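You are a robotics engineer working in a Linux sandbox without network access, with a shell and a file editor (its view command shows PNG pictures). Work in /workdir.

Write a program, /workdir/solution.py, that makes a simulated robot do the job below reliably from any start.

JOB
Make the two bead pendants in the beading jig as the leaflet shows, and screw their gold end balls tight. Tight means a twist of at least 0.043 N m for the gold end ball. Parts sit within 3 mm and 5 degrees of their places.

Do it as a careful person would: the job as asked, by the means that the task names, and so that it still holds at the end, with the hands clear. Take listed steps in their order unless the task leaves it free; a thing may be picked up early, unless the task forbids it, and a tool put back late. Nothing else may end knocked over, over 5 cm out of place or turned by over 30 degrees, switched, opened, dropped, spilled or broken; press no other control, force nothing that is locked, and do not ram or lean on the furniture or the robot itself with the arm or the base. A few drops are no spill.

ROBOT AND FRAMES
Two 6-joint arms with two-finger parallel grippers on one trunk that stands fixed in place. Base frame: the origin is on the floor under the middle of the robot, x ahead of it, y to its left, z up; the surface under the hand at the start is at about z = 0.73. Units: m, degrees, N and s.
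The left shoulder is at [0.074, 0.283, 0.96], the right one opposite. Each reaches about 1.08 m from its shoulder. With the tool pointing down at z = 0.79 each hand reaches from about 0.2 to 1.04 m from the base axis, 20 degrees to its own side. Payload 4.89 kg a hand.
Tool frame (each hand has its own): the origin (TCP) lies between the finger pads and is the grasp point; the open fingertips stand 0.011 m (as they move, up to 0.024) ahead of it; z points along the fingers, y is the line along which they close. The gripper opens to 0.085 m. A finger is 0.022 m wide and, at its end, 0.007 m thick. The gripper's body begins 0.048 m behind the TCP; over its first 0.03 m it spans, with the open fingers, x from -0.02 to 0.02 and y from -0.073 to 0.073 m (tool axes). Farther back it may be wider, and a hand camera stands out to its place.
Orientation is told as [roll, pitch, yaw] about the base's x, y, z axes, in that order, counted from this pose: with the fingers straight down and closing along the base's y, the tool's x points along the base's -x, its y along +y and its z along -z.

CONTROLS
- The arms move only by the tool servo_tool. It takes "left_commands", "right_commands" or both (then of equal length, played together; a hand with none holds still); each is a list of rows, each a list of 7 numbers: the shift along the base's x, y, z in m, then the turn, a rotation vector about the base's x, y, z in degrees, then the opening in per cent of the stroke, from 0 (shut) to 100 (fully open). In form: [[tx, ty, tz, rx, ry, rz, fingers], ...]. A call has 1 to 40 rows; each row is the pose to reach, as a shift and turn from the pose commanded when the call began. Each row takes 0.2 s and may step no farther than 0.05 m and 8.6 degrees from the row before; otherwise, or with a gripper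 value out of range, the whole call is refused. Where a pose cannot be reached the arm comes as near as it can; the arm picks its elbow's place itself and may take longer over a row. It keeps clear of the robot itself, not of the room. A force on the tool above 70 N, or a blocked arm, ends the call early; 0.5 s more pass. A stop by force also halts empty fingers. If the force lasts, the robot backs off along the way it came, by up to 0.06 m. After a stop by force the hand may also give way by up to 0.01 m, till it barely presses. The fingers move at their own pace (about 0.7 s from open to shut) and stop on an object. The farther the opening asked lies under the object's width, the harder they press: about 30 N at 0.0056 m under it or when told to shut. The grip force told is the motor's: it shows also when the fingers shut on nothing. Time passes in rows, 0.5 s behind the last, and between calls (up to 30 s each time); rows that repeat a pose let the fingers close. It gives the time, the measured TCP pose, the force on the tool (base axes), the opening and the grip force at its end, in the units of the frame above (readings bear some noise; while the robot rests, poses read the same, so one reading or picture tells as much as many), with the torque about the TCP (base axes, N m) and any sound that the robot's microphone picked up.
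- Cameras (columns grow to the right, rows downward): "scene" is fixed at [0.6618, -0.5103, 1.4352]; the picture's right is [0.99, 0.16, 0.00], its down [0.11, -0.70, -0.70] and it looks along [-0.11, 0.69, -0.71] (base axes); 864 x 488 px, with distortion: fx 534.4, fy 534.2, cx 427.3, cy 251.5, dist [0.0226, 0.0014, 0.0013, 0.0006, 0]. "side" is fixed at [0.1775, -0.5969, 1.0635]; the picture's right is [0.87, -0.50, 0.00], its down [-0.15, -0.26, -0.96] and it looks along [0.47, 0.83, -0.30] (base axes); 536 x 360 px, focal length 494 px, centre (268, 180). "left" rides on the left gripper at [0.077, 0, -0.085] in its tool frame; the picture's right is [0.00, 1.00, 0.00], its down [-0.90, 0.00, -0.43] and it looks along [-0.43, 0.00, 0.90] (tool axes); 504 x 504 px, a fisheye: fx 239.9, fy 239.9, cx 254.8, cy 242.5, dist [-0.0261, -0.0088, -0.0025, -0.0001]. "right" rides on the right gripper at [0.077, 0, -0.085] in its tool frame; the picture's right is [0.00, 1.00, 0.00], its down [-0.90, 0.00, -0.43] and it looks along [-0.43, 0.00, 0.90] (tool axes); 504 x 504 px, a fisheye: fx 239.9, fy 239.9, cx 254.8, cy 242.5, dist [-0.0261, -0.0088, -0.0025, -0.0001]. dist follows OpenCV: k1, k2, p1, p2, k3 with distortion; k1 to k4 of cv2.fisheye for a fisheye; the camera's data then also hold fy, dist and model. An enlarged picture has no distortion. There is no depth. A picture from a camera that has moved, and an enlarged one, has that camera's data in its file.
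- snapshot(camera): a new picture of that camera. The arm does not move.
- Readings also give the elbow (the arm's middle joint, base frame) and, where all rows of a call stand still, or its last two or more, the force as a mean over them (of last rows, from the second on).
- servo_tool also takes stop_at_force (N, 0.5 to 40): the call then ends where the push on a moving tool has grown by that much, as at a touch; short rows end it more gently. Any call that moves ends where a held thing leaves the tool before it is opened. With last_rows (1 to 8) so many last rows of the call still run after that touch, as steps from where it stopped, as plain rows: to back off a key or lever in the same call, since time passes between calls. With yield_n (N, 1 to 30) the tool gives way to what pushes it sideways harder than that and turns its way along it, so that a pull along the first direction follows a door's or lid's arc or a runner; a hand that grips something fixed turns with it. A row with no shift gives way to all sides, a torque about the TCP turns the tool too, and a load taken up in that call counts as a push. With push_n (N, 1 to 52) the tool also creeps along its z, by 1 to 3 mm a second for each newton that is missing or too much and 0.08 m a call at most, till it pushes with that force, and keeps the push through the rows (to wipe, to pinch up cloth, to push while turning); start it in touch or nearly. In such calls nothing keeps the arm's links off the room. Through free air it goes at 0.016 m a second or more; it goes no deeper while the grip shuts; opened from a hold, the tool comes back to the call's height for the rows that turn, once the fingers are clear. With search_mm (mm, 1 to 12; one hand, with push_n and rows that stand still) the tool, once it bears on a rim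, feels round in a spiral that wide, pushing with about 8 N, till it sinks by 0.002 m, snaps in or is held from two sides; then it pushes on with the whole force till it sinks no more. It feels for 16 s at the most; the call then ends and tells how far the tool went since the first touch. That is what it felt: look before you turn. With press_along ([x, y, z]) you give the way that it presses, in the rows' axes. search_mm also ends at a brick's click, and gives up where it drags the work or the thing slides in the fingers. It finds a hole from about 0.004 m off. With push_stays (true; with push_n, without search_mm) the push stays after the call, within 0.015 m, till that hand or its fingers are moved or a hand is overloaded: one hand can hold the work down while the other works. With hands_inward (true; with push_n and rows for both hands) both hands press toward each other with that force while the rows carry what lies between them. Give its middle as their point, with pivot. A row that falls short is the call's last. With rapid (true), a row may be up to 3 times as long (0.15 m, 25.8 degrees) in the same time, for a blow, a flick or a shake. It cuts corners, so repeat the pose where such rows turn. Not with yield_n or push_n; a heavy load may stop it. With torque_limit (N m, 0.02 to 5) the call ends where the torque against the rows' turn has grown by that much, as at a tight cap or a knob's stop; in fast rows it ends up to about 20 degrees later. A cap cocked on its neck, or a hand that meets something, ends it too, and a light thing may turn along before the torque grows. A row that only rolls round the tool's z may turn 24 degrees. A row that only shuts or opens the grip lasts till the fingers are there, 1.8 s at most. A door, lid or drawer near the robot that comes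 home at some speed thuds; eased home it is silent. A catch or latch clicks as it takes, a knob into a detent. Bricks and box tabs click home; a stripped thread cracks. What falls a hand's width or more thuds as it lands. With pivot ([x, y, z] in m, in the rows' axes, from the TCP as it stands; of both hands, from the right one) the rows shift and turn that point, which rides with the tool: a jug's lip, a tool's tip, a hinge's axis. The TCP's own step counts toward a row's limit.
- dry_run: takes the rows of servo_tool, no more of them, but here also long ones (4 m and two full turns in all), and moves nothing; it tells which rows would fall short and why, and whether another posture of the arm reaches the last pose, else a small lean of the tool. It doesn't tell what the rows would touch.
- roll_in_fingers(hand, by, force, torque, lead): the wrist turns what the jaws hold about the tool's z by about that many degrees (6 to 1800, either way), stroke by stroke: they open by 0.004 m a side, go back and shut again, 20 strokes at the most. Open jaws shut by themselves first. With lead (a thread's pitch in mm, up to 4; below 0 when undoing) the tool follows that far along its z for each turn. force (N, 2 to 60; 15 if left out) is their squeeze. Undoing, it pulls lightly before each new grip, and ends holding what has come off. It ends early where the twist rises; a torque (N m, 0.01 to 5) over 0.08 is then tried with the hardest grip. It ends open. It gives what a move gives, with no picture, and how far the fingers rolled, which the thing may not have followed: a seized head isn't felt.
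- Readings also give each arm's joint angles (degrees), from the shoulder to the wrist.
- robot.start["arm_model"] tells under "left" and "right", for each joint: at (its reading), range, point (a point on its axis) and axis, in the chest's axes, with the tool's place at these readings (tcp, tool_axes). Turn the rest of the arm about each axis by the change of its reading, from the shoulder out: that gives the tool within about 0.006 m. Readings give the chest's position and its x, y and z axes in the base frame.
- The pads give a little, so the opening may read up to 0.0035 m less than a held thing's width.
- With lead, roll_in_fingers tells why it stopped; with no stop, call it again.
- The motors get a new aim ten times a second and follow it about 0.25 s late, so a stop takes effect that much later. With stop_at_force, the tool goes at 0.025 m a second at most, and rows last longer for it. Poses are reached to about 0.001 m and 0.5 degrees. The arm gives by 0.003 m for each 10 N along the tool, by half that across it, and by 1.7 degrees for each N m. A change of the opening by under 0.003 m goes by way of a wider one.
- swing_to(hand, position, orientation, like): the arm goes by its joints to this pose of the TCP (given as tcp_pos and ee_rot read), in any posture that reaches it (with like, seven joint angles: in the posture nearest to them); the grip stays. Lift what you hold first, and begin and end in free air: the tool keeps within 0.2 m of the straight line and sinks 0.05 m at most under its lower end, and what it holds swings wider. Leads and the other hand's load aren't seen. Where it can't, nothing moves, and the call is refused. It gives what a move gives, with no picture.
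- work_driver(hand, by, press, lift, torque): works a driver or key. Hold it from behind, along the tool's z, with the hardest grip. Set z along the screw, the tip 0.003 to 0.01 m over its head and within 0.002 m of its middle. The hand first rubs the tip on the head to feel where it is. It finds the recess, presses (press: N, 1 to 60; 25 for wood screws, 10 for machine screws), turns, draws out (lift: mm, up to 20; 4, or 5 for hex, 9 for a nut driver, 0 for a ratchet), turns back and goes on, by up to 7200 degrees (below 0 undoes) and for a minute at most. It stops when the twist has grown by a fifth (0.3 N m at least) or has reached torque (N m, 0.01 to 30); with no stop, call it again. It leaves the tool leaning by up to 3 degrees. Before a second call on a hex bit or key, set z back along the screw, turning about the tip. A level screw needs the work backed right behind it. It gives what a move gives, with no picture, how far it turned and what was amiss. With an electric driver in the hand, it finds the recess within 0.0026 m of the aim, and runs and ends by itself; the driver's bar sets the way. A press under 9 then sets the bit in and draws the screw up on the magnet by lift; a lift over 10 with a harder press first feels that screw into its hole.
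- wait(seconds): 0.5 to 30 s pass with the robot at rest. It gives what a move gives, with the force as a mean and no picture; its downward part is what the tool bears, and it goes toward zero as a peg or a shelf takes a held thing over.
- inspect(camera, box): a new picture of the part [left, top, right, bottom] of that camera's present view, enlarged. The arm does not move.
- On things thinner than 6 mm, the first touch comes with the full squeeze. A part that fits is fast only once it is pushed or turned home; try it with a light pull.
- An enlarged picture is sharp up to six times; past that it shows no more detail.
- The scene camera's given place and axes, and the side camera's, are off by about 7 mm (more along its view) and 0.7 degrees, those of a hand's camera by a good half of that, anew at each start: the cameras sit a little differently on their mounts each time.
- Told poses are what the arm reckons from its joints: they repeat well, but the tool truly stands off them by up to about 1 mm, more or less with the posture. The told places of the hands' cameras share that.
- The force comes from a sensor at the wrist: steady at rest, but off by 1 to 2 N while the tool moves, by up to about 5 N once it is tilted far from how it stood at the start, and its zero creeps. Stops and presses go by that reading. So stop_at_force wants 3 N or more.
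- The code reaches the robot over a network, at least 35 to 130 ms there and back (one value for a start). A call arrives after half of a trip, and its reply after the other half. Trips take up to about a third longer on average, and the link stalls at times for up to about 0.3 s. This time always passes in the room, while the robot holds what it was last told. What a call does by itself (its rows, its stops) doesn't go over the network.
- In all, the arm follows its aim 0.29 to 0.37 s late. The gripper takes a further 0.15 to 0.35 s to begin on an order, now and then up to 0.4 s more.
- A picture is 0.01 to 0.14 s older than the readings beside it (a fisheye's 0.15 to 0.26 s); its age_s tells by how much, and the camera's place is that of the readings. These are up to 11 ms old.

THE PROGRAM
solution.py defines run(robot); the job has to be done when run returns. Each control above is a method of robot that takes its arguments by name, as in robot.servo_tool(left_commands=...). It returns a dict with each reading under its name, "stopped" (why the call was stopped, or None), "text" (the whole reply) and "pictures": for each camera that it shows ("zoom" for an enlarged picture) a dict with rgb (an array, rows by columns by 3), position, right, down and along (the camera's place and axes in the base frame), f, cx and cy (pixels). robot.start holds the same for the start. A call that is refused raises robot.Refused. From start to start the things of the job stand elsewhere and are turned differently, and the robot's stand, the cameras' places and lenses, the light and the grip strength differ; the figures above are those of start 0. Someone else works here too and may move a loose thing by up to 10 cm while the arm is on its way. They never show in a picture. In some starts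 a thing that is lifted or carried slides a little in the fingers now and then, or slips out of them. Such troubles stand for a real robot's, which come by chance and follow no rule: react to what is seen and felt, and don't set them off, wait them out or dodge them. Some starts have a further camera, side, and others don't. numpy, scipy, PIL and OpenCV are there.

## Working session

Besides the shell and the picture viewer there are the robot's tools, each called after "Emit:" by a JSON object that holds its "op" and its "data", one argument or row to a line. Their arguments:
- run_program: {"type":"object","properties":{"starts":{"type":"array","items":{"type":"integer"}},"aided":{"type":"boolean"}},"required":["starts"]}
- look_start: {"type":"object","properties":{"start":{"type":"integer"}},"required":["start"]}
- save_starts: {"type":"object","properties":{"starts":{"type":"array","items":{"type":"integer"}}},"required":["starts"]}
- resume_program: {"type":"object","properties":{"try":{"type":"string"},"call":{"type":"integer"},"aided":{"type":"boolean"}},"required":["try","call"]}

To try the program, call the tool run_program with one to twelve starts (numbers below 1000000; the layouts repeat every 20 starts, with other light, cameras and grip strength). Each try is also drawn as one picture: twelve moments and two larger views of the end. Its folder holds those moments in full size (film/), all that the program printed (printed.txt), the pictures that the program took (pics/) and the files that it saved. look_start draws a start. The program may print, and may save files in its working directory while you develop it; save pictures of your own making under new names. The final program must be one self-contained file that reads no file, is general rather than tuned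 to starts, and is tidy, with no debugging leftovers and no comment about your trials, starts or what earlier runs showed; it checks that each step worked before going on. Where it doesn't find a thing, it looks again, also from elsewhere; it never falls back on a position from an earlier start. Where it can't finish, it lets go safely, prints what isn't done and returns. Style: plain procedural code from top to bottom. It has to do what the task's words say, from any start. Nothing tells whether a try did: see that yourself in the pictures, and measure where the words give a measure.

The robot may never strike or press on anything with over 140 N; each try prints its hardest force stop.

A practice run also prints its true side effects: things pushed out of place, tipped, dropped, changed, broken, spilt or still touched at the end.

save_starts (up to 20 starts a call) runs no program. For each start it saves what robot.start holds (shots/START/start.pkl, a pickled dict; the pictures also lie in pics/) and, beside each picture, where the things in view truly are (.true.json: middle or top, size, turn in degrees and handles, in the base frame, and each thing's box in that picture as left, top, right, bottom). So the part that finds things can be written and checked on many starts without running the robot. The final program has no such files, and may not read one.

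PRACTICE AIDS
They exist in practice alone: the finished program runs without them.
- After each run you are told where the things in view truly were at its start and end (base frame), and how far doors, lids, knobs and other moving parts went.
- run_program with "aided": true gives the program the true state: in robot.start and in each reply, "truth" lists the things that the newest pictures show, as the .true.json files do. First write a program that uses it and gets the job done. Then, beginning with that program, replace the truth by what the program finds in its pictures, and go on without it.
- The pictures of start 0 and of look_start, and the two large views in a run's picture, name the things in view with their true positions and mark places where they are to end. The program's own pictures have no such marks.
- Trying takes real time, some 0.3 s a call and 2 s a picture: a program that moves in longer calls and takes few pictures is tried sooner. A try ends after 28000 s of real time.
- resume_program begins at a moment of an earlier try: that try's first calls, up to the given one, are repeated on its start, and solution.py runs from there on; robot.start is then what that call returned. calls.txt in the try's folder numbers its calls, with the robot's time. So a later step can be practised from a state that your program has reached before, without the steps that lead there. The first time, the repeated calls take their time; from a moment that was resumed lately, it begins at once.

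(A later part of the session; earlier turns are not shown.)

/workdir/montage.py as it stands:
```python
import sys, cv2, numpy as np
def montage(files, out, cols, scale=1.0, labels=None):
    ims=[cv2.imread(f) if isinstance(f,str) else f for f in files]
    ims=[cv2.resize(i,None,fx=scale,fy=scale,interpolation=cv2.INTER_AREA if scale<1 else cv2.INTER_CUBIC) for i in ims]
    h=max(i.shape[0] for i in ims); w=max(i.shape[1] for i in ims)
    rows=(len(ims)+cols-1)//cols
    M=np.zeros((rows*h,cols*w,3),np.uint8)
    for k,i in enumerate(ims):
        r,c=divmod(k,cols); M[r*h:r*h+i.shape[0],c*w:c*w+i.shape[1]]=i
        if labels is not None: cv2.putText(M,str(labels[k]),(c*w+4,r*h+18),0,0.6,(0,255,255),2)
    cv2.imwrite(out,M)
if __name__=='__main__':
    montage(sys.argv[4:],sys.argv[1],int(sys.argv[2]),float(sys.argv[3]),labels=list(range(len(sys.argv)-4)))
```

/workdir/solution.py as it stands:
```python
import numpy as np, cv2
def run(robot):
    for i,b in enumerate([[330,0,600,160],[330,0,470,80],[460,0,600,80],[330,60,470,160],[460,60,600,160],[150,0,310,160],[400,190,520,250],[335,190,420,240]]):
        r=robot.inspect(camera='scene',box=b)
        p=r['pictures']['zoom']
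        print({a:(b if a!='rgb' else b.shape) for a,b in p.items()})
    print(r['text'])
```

View /workdir/tmp/a.png

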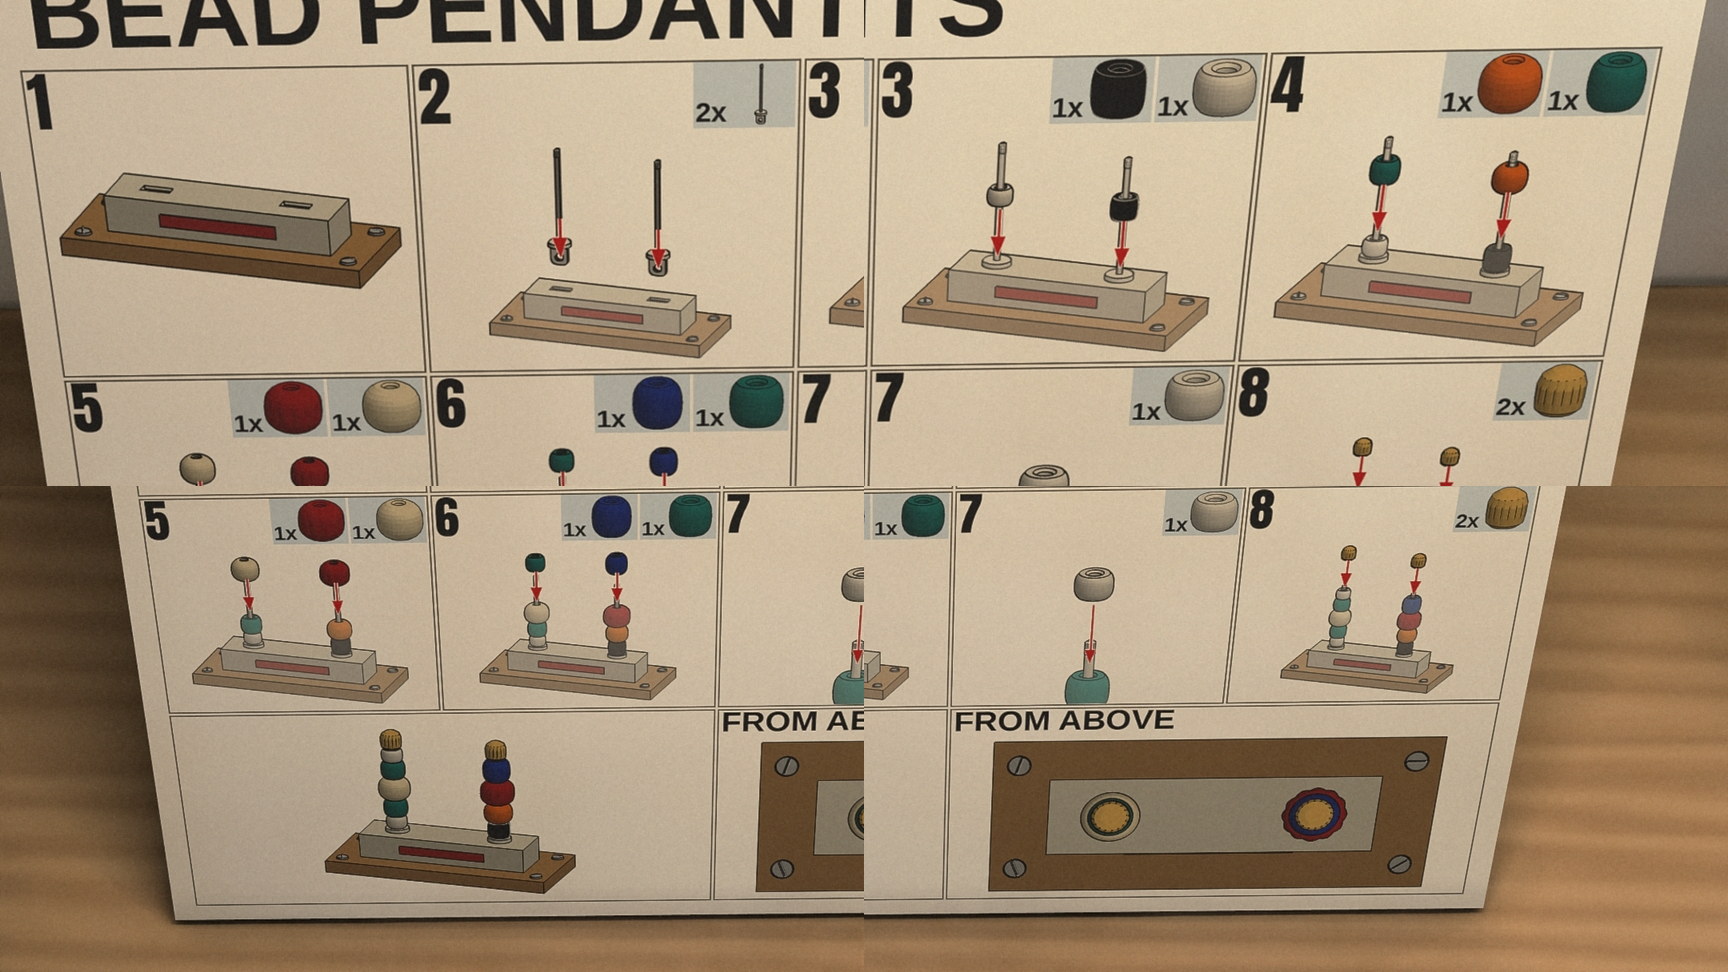

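View /workdir/tmp/b.png

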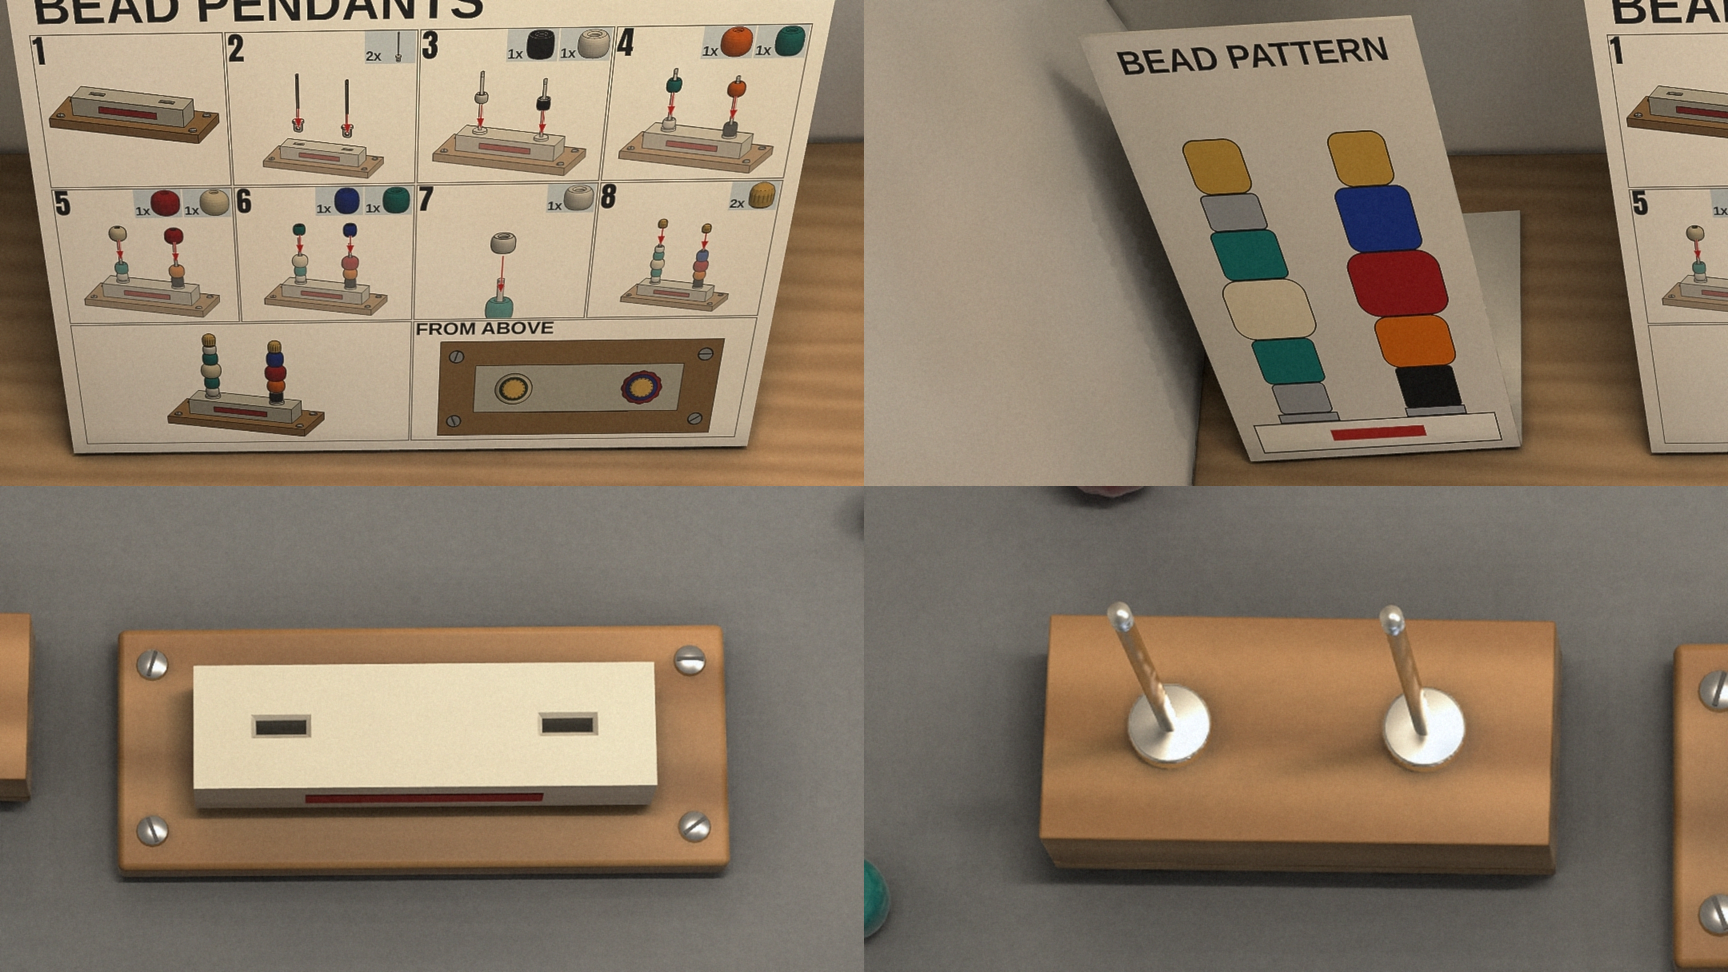

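View /workdir/runs/002_start11/film.png

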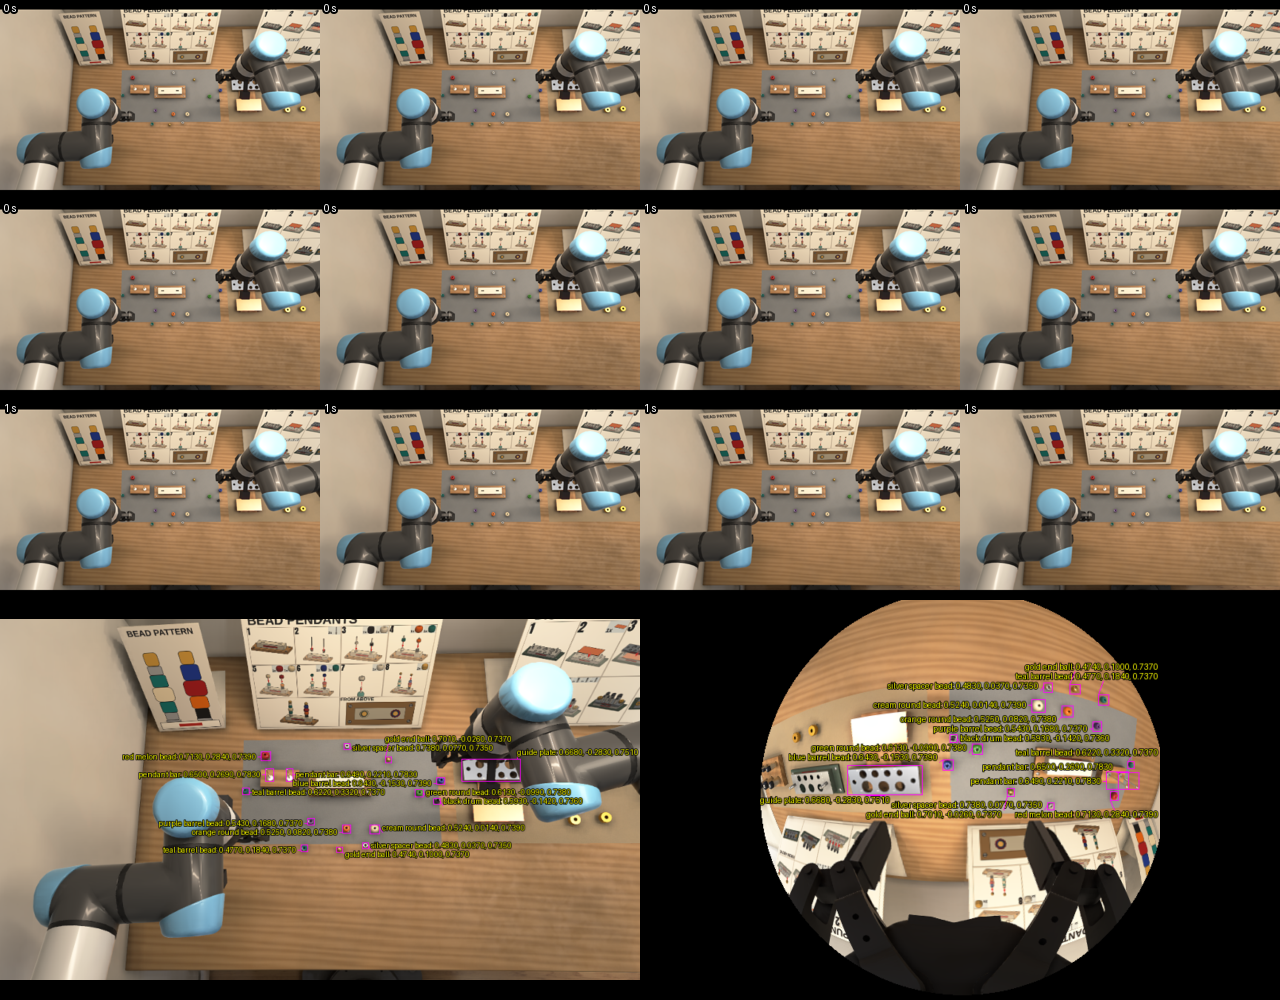

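```bash
cd /workdir; cat > devlib.py <<'E'
import numpy as np, cv2, pickle
from scipy.spatial.transform import Rotation as Rot
np.set_printoptions(precision=4,suppress=True,linewidth=160)
DOWN=np.diag([-1.,1.,-1.])
ST={}
LOG=[]
def note(r):
    for k,v in r.items():
        if k not in('pictures','text'): ST[k]=v
    return r
def pos(h): return np.array(ST[h+'_tcp_pos'],float)
def rot(h): return Rot.from_euler('xyz',ST[h+'_ee_rot'],degrees=True)
GRIP={'left':100.,'right':100.}
def move(robot,h,p=None,rpy=None,grip=None,step=0.04,hold=1,**kw):
    d=np.zeros(3) if p is None else np.asarray(p,float)-pos(h)
    rv=np.zeros(3) if rpy is None else (Rot.from_euler('xyz',rpy,degrees=True)*rot(h).inv()).as_rotvec(degrees=True)
    if grip is not None: GRIP[h]=grip
    n=int(max(1,np.ceil(np.linalg.norm(d)/step),np.ceil(np.linalg.norm(rv)/8)))
    rows=[[*(d*k/n),*(rv*k/n),GRIP[h]] for k in range(1,n+1)]
    rows+=[rows[-1]]*hold
    rows=[[float(x) for x in r] for r in rows]
    r=note(robot.servo_tool(**{h+'_commands':rows},**kw))
    print('move',h,'t',r['time_s'],'tgt',None if p is None else np.asarray(p),'at',pos(h),ST[h+'_ee_rot'],'F',ST[h+'_contact_force'],'gap',ST[h+'_finger_gap'],ST[h+'_grasp_force'],r['stopped'],list(r.get('pictures',{})))
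    return r
def proj(cam,P):
    P=np.atleast_2d(P)-cam['position']
    x,y,z=P@cam['right'],P@cam['down'],P@cam['along']
    if cam.get('model')=='fisheye':
        r=np.hypot(x,y)+1e-12; t=np.arctan2(r,z); k=cam['dist']
        td=t*(1+k[0]*t**2+k[1]*t**4+k[2]*t**6+k[3]*t**8)
        return np.c_[cam['cx']+cam['f']*td*x/r,cam['cy']+cam['fy']*td*y/r]
    x,y=x/z,y/z
    if cam.get('model')=='radial':
        k1,k2,p1,p2,k3=cam['dist']; r2=x*x+y*y; g=1+k1*r2+k2*r2**2+k3*r2**3
        x,y=x*g+2*p1*x*y+p2*(r2+2*x*x),y*g+p1*(r2+2*y*y)+2*p2*x*y
    return np.c_[cam['cx']+cam['f']*x,cam['cy']+cam.get('fy',cam['f'])*y]
def snap(robot,c,tag=''):
    r=robot.snapshot(camera=c); p=r['pictures'][c]
    LOG.append((tag,c,p,dict(ST),r.get('truth'))); return p
def zoom(robot,c,cam,P,half=42,tag=''):
    u,v=proj(cam,P)[0]
    r=robot.inspect(camera=c,box=[int(u-half),int(v-half),int(u+half),int(v+half)]); p=r['pictures']['zoom']
    LOG.append((tag,c,p,dict(ST),r.get('truth'))); return p
def save(n='log.pkl'): pickle.dump(LOG,open(n,'wb'))
E
cat > exp.py <<'E'
def run(robot):
    note(robot.start)
    print(robot.start['truth'] if 'truth' in robot.start else None)
    h='left'
    move(robot,'right',[0.45,-0.35,1.0])
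    r=move(robot,h,[0.62,0.11,0.92],[0,0,0])
    print(r['text'])
    move(robot,h,[0.62,0.11,0.92],[0,0,0])
    c=snap(robot,h,'high')
    zoom(robot,h,c,[0.645,0.11,0.76],80,'jig')
    move(robot,h,[0.62,0.11,0.83],[0,0,0],grip=25,hold=4)
    c=snap(robot,h,'low')
    zoom(robot,h,c,[0.645,0.11,0.76],100,'jig')
    zoom(robot,h,c,pos(h)+[0,0,-0.015],42,'fingers')
    move(robot,h,[0.62,0.11,0.88],[0,0,0],grip=0,hold=4)
    c=snap(robot,h,'shut')
    zoom(robot,h,c,pos(h)+[0,0,-0.015],42,'fingers')
    move(robot,h,[0.649,0.221,0.87],[0,0,0],grip=40,hold=4)
    c=snap(robot,h,'bar')
    zoom(robot,h,c,[0.649,0.221,0.79],60,'bar')
    zoom(robot,h,c,[0.649,0.221,0.828],20,'bar')
    for n,p in [('gold',[0.474,0.1]),('silver',[0.483,0.037]),('cream',[0.524,0.014]),('red',[0.713,0.284]),('teal',[0.622,0.332])]:
        move(robot,h,[*pos(h)[:2],0.88])
        move(robot,h,[*p,0.88],[0,0,0])
        move(robot,h,[*p,0.78],[0,0,0])
        c=snap(robot,h,n)
        zoom(robot,h,c,[*p,0.737],30,n)
    move(robot,h,[*pos(h)[:2],0.9])
    save()
E
cat devlib.py exp.py > solution.py
```

```text
(no output)
```

Emit:
{"op": "run_program", "data": {
  "starts": [11],
  "aided": true
}}

```text
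start 11: the program ran to its end; ended at 38 s after 42 calls; force stops 0; side effects: none; picture: runs/003_start11/film.png
truly, at the start (base frame, m): pendant bar middle [0.65, 0.269, 0.783], turned -91.0 degrees; silver spacer bead middle [0.483, 0.037, 0.735], turned 53.0 degrees; teal barrel bead middle [0.477, 0.184, 0.737], turned 159.0 degrees; cream round bead middle [0.524, 0.014, 0.739], turned 128.0 degrees; teal barrel bead middle [0.622, 0.332, 0.737], turned 44.0 degrees; silver spacer bead middle [0.738, 0.077, 0.735], turned 17.0 degrees; pendant bar middle [0.649, 0.221, 0.783], turned -91.0 degrees; black drum bead middle [0.593, -0.142, 0.736], turned 126.0 degrees; orange round bead middle [0.525, 0.082, 0.738], turned -9.0 degrees; red melon bead middle [0.713, 0.284, 0.739], turned -57.0 degrees; blue barrel bead middle [0.643, -0.153, 0.739], turned -15.0 degrees; gold end ball middle [0.474, 0.1, 0.737], turned -159.0 degrees; gold end ball middle [0.701, -0.026, 0.737], turned -52.0 degrees; green round bead middle [0.613, -0.099, 0.738], turned -90.0 degrees; purple barrel bead middle [0.543, 0.168, 0.737], turned -90.0 degrees; guide plate middle [0.668, -0.283, 0.751], turned -90.0 degrees
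truly, at the end (base frame, m): pendant bar middle [0.65, 0.269, 0.783], turned -91.0 degrees; silver spacer bead middle [0.483, 0.037, 0.735], turned 53.0 degrees; teal barrel bead middle [0.477, 0.184, 0.737], turned 159.0 degrees; cream round bead middle [0.524, 0.014, 0.739], turned 128.0 degrees; teal barrel bead middle [0.622, 0.332, 0.737], turned 44.0 degrees; silver spacer bead middle [0.738, 0.077, 0.735], turned 17.0 degrees; pendant bar middle [0.649, 0.221, 0.783], turned -91.0 degrees; black drum bead middle [0.593, -0.142, 0.736], turned 126.0 degrees; orange round bead middle [0.525, 0.082, 0.738], turned -9.0 degrees; red melon bead middle [0.713, 0.284, 0.739], turned -57.0 degrees; blue barrel bead middle [0.643, -0.153, 0.739], turned -15.0 degrees; gold end ball middle [0.474, 0.1, 0.737], turned -159.0 degrees; gold end ball middle [0.701, -0.026, 0.737], turned -52.0 degrees; findings block middle [0.65, 0.245, 0.741], turned -91.0 degrees; purple barrel bead middle [0.543, 0.168, 0.737], turned -90.0 degrees; copper sheet middle [0.568, -0.283, 0.747], turned -90.0 degrees
]]
move left t 5.6 tgt [0.62 0.11 0.92] at [0.6198 0.1099 0.92  ] [0.0, 0.0, 0.0] F [-0.2, 0.6, 0.1] gap 0.0852 0.0 None []
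move left t 7.8 tgt [0.62 0.11 0.83] at [0.6201 0.1107 0.8306] [0.0, -0.2, 0.0] F [-0.2, 0.2, 0.3] gap 0.0216 0.1 None []
move left t 9.9 tgt [0.62 0.11 0.88] at [0.6199 0.1097 0.8798] [0.0, 0.2, 0.0] F [-0.6, 0.0, 0.2] gap 0.0 30.0 None []
move left t 12.2 tgt [0.649 0.221 0.87 ] at [0.6491 0.2208 0.8701] [0.0, 0.2, 0.0] F [0.2, 0.0, 0.4] gap 0.034 0.1 None []
move left t 13.5 tgt [0.6491 0.2208 0.88  ] at [0.649  0.221  0.8793] [0.0, 0.2, 0.0] F [0.0, 0.7, -0.3] gap 0.034 0.0 None []
move left t 15.6 tgt [0.474 0.1   0.88 ] at [0.4742 0.0997 0.8802] [0.0, -0.3, 0.1] F [0.2, 0.4, 0.5] gap 0.034 0.1 None []
move left t 17.2 tgt [0.474 0.1   0.78 ] at [0.4739 0.1008 0.7804] [0.1, 0.0, 0.0] F [-0.1, -0.1, 0.4] gap 0.034 0.0 None []
move left t 18.8 tgt [0.4739 0.1008 0.88  ] at [0.4742 0.1006 0.8797] [0.0, 0.0, 0.1] F [-0.5, -0.5, -0.1] gap 0.034 0.0 None []
move left t 20.1 tgt [0.483 0.037 0.88 ] at [0.4829 0.0365 0.8799] [0.1, 0.0, 0.0] F [0.1, 0.5, 0.0] gap 0.034 0.1 None []
move left t 21.6 tgt [0.483 0.037 0.78 ] at [0.483  0.0371 0.7806] [0.0, 0.0, 0.0] F [0.2, 0.2, 0.4] gap 0.034 0.1 None []
move left t 23.2 tgt [0.483  0.0371 0.88  ] at [0.4828 0.037  0.8795] [0.0, 0.0, 0.1] F [-0.4, 0.0, -0.4] gap 0.034 0.1 None []
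move left t 24.4 tgt [0.524 0.014 0.88 ] at [0.5242 0.0143 0.8803] [0.1, 0.1, -0.5] F [-0.7, 0.8, 0.0] gap 0.034 0.0 None []
move left t 25.9 tgt [0.524 0.014 0.78 ] at [0.5232 0.0141 0.7797] [0.0, 0.0, 0.0] F [0.2, -0.3, -0.2] gap 0.034 0.1 None []
move left t 27.6 tgt [0.5232 0.0141 0.88  ] at [0.5236 0.0141 0.8807] [0.0, -0.1, 0.0] F [0.0, 0.1, 0.2] gap 0.034 0.1 None []
move left t 30.3 tgt [0.713 0.284 0.88 ] at [0.7133 0.2839 0.8799] [-0.2, 0.1, 0.0] F [-0.3, 0.3, -0.1] gap 0.034 0.0 None []
move left t 31.8 tgt [0.713 0.284 0.78 ] at [0.7129 0.2837 0.7796] [-0.2, 0.1, 0.0] F [0.2, 0.2, 0.3] gap 0.034 0.0 None []
move left t 33.4 tgt [0.7129 0.2837 0.88  ] at [0.7127 0.2838 0.8803] [-0.2, 0.0, 0.0] F [-0.1, -0.2, 0.0] gap 0.034 0.1 None []
move left t 34.8 tgt [0.622 0.332 0.88 ] at [0.622  0.3324 0.8801] [0.2, -0.2, 0.0] F [0.4, -0.3, 0.0] gap 0.034 0.1 None []
move left t 36.3 tgt [0.622 0.332 0.78 ] at [0.6222 0.3315 0.7799] [0.2, 0.1, 0.0] F [-0.2, 0.1, 0.2] gap 0.034 0.1 None []
move left t 38.1 tgt [0.6222 0.3315 0.9   ] at [0.6219 0.3314 0.9004] [0.2, 0.1, 0.0] F [-0.1, 0.4, -0.3] gap 0.034 0.2 None []
```

```bash
cd /workdir; ls runs/003_start11; cut -c1-400 runs/003_start11/printed.txt | head -30; head -5 runs/003_start11/calls.txt; python3 -c "
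from montage import *
import glob
f=sorted(glob.glob('runs/003_start11/pics/*.png'))[4:]
print(f)
montage([x for x in f if 'zoom' in x],'tmp/a.png',4,0.9)
montage([x for x in f if 'zoom' not in x],'tmp/b.png',4,0.9)
"; cat runs/003_start11/pics/*zoom.json | head -c 900
```

```text
calls.txt
film
film.png
log.pkl
pics
printed.txt
solution.py
[{'name': 'pendant bar', 'centre': [0.65, 0.269, 0.783], 'size': [0.016, 0.016, 0.09], 'yaw': -91.0, 'tilt': 0, 'foot_top_z': [0.738, 0.828]}, {'name': 'silver spacer bead', 'centre': [0.483, 0.037, 0.735], 'size': [0.014, 0.014, 0.01], 'yaw': 53.0, 'tilt': 0, 'foot_top_z': [0.73, 0.74]}, {'name': 'teal barrel bead', 'centre': [0.477, 0.184, 0.737], 'size': [0.016, 0.016, 0.014], 'yaw': 159.0, 'ti
move right t 2.3 tgt [ 0.45 -0.35  1.  ] at [ 0.4498 -0.3498  1.    ] [0.1, 0.0, 0.0] F [-0.1, -0.1, 0.1] gap 0.0852 0.0 None []
move left t 4.5 tgt [0.62 0.11 0.92] at [0.6198 0.1097 0.9199] [0.0, 0.0, 0.0] F [-0.3, 1.0, 0.3] gap 0.0852 0.1 None []
time_s: 4.5
left_tcp_pos: [0.6198, 0.1097, 0.9199]
left_ee_rot: [0.0, 0.0, 0.0]
left_contact_force: [-0.3, 1.0, 0.3]
left_torque: [-0.14, -0.04, 0.01]
left_finger_gap: 0.0852
left_grasp_force: 0.1
left_joint angles: [16.9, 25.0, 0.0, 92.9, 117.8, 90.0, 16.9]
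left_elbow: [0.2299, 0.361, 1.3452]
right_tcp_pos: [0.4497, -0.35, 1.0]
right_ee_rot: [0.0, 0.0, 0.0]
right_contact_force: [-0.1, -0.2, 0.1]
right_torque: [0.05, 0.0, 0.0]
right_finger_gap: 0.0852
right_grasp_force: 0.0
right_joint angles: [-9.6, -13.1, 0.0, 122.8, 109.6, 90.0, -9.6]
right_elbow: [-0.0339, -0.3969, 1.3739]
left joints allow a turn about the tool's z of: [190.0, -150.0]
chest position: [-0.0, 0.0002, 0.9601]
chest axes: [[1.0, -0.0001, 0.0], [0.0001, 1.0, -0.0001], [0.0, 0.0001, 1.0]]
move left t 5.6 tgt [0.62 0.11 0.92] at [0.6198 0.1099 0.92  ] [0.0, 0.0, 0.0] F [-0.2, 0.6, 0.1] gap 0.0852 0.0 None []
move left t 7.8 tgt [0.62 0.11 0.83] at [0.6201 0.1107 0.8306] [0.0, -0.2, 0.0] F [-0.2, 0.2, 0.3] gap 0.0216 0.1 None []
move left t 9.9 tgt [0.62 0.11 0.88] at [0.6199 0.1097 0.8798] [0.0, 0.2, 0.0] F [-0.6, 0.0, 0.2] gap 0.0 30.0 None []
move left t 12.2 tgt [0.649 0.221 0.87 ] at [0.6491 0.2208 0.8701] [0.0, 0.2, 0.0] F [0.2, 0.0, 0.4] gap 0.034 0.1 None []
move left t 13.5 tgt [0.6491 0.2208 0.88  ] at [0.649  0.221  0.8793] [0.0, 0.2, 0.0] F [0.0, 0.7, -0.3] gap 0.034 0.0 None []
move left t 15.6 tgt [0.474 0.1   0.88 ] at [0.4742 0.0997 0.8802] [0.0, -0.3, 0.1] F [0.2, 0.4, 0.5] gap 0.034 0.1 None []
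move left t 17.2 tgt [0.474 0.1   0.78 ] at [0.4739 0.1008 0.7804] [0.1, 0.0, 0.0] F [-0.1, -0.1, 0.4] gap 0.034 0.0 None []
1 2.3 s servo_tool
2 4.5 s servo_tool
3 5.6 s servo_tool
4 5.7 s snapshot
5 5.8 s inspect
['runs/003_start11/pics/005_left.png', 'runs/003_start11/pics/006_zoom.png', 'runs/003_start11/pics/008_left.png', 'runs/003_start11/pics/009_zoom.png', 'runs/003_start11/pics/010_zoom.png', 'runs/003_start11/pics/012_left.png', 'runs/003_start11/pics/013_zoom.png', 'runs/003_start11/pics/016_left.png', 'runs/003_start11/pics/017_zoom.png', 'runs/003_start11/pics/018_zoom.png', 'runs/003_start11/pics/023_left.png', 'runs/003_start11/pics/024_zoom.png', 'runs/003_start11/pics/028_left.png', 'runs/003_start11/pics/029_zoom.png', 'runs/003_start11/pics/034_left.png', 'runs/003_start11/pics/035_zoom.png', 'runs/003_start11/pics/040_left.png', 'runs/003_start11/pics/041_zoom.png', 'runs/003_start11/pics/046_left.png', 'runs/003_start11/pics/047_zoom.png']
{"position": [0.5413, 0.1103, 1.0035], "right": [-0.0002, 1.0, 0.0015], "down": [0.9028, -0.0004, 0.4299], "along": [0.4299, 0.0014, -0.9028], "f": 685.0, "cx": 254.6, "cy": 287.6, "age_s": 0.182}{"position": [0.5416, 0.1112, 0.9137], "right": [-0.0, 1.0, 0.0031], "down": [0.9015, -0.0013, 0.4327], "along": [0.4327, 0.0028, -0.9015], "f": 491.7, "cx": 260.1, "cy": 155.7, "age_s": 0.169}{"position": [0.5416, 0.1112, 0.9137], "right": [-0.0, 1.0, 0.0031], "down": [0.9015, -0.0013, 0.4327], "along": [0.4327, 0.0028, -0.9015], "f": 1324.9, "cx": 262.8, "cy": -63.6, "age_s": 0.182}{"position": [0.542, 0.1103, 0.9633], "right": [-0.0002, 1.0, 0.0023], "down": [0.9047, -0.0007, 0.4261], "along": [0.4261, 0.0021, -0.9047], "f": 1320.9, "cx": 262.8, "cy": -68.7, "age_s": 0.155}{"position": [0.5711, 0.2214, 0.9539], "right":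 [-0.0001, 1.0, 0.0025], "down": [0.9046, -0.001, 0.4261], "along": [0.426
```

View /workdir/tmp/a.png

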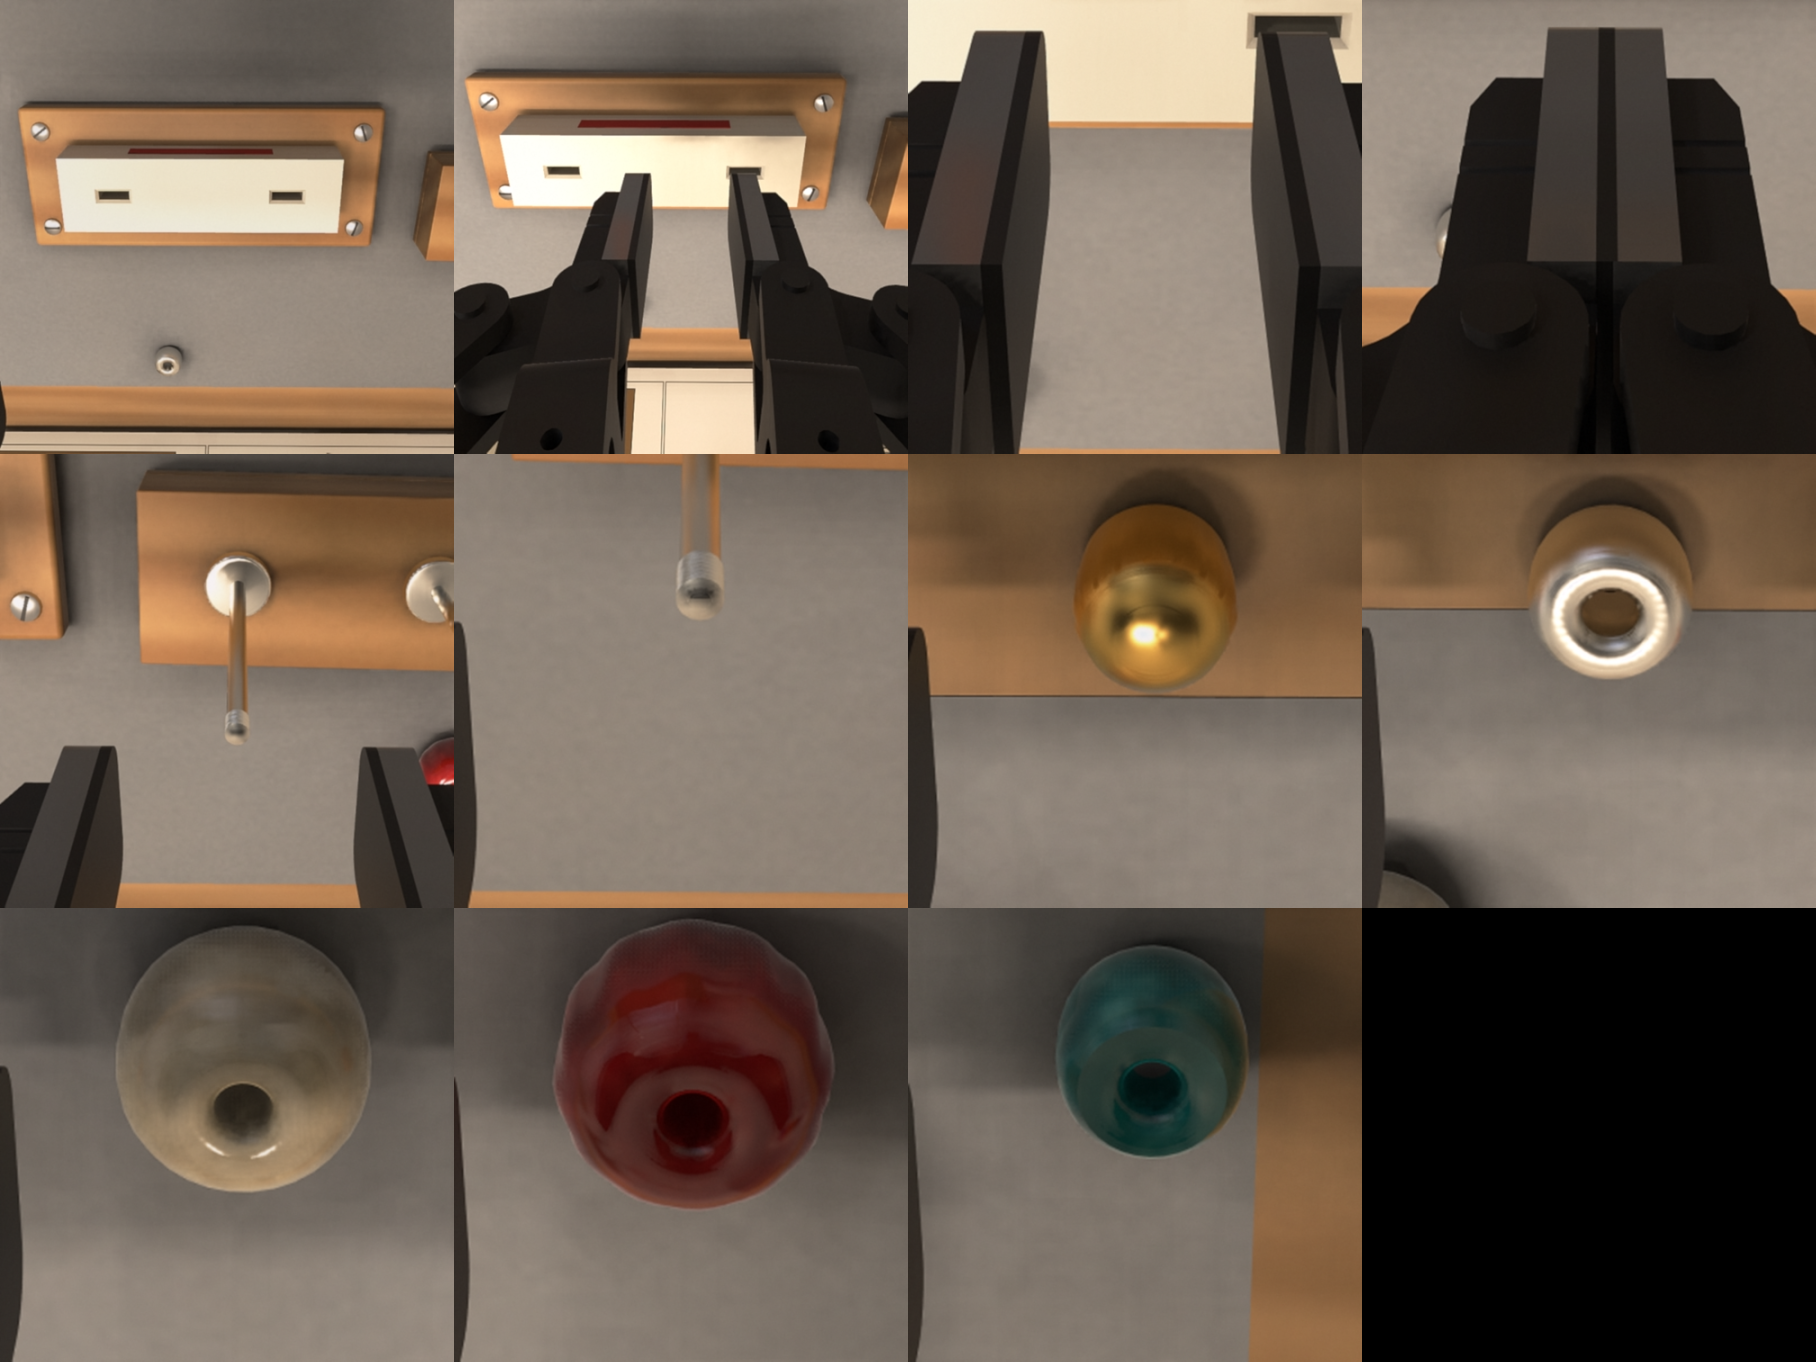

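View /workdir/tmp/b.png

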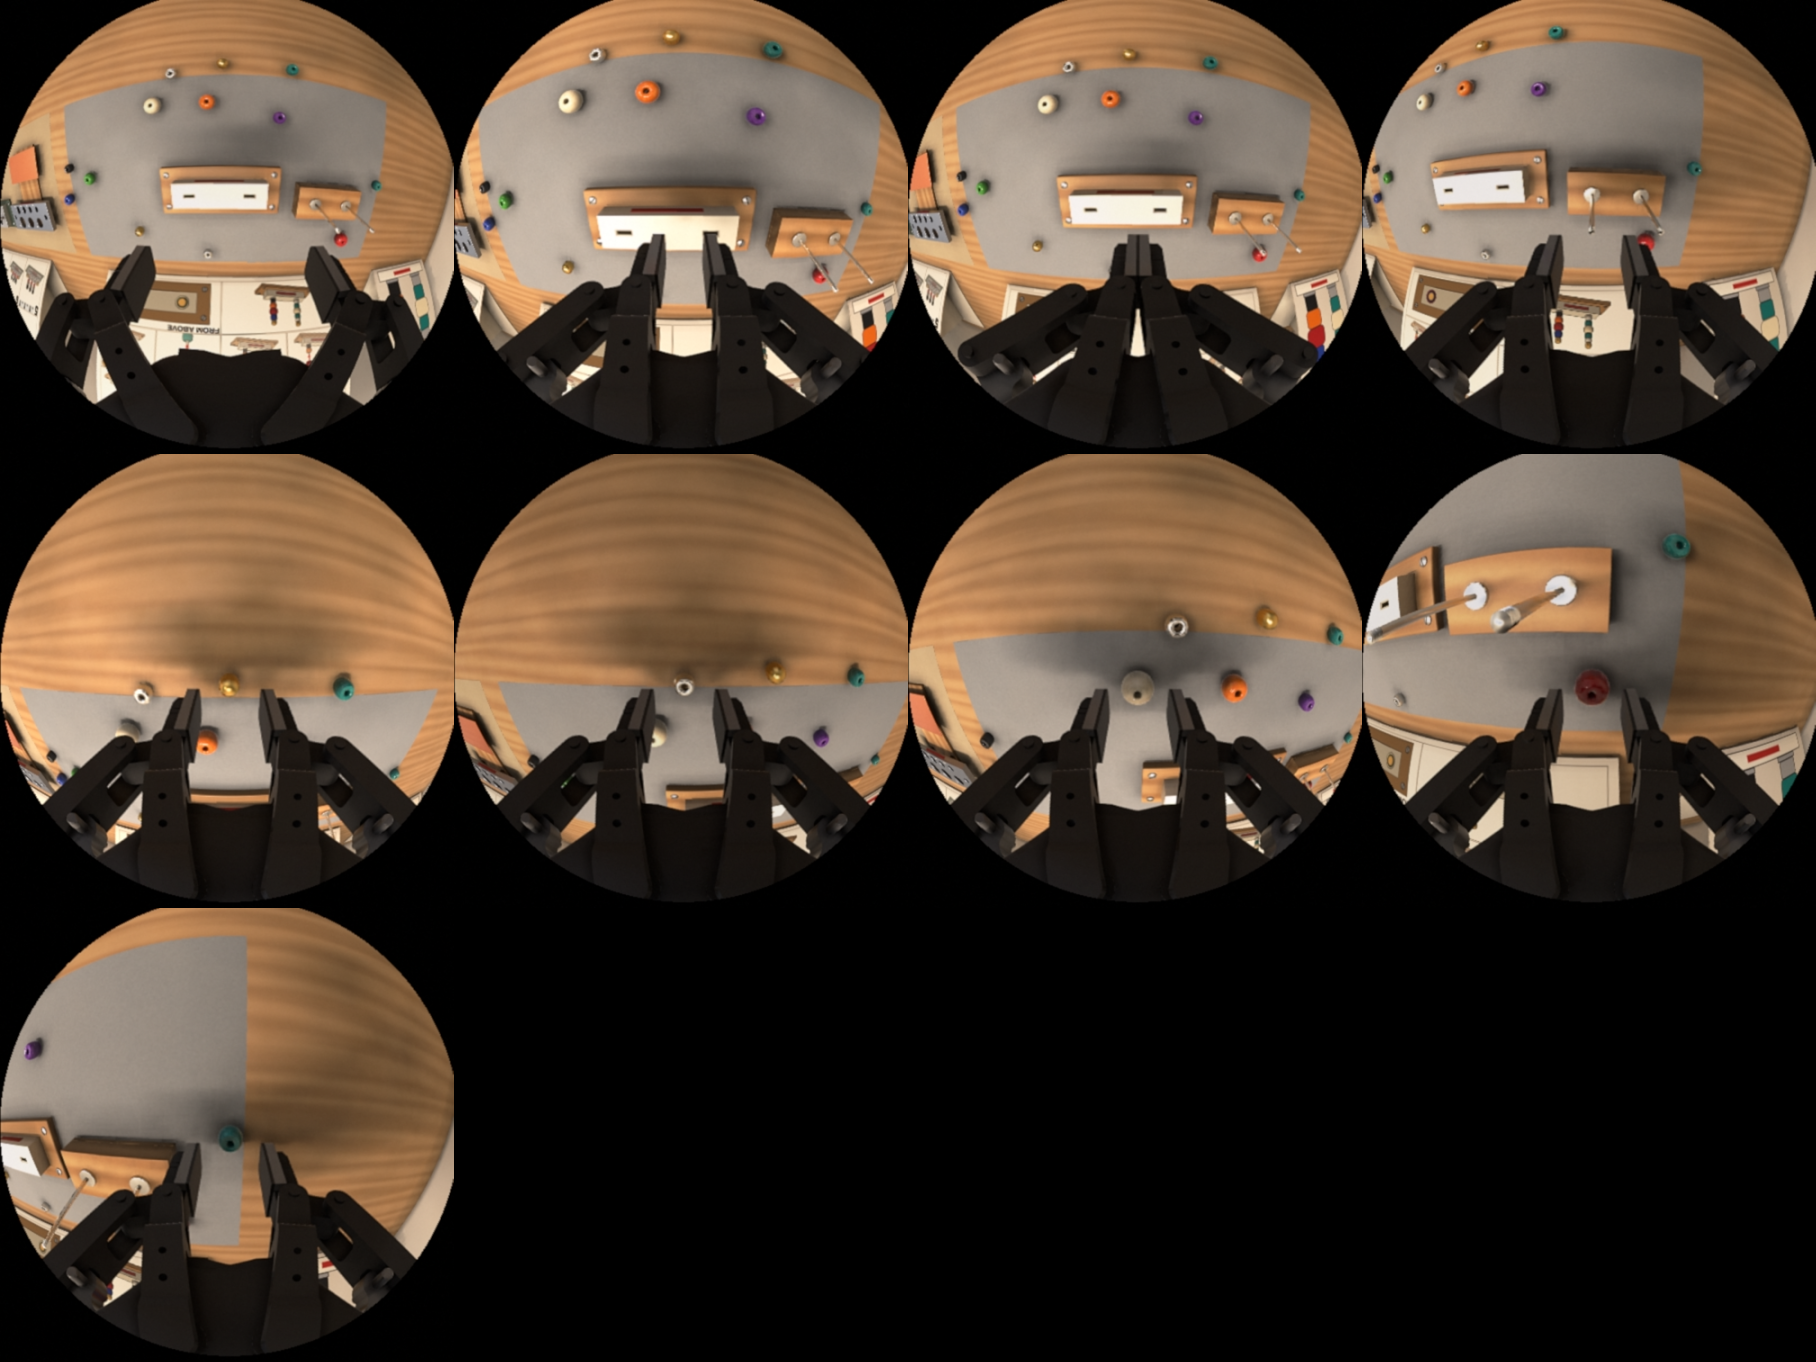

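```bash
cd /workdir; python3 -c "
from montage import *
montage([cv2.imread(f'shots/{i}/pics/000_right.png')[90:330,100:504] for i in range(20)],'tmp/a.png',4,1.15,list(range(20)))
import importlib.util as u
for m in ['torch','sklearn','numba','mujoco','matplotlib','skimage','scipy','cv2']: print(m,bool(u.find_spec(m)))
print(cv2.__version__)
"; which gcc g++ cc
```

```text
torch False
sklearn False
numba False
mujoco True
matplotlib False
skimage False
scipy True
cv2 True
4.12.0which: no gcc in (/usr/local/sbin:/usr/local/bin:/usr/sbin:/usr/bin:/sbin:/bin)
which: no g++ in (/usr/local/sbin:/usr/local/bin:/usr/sbin:/usr/bin:/sbin:/bin)
which: no cc in (/usr/local/sbin:/usr/local/bin:/usr/sbin:/usr/bin:/sbin:/bin)
```

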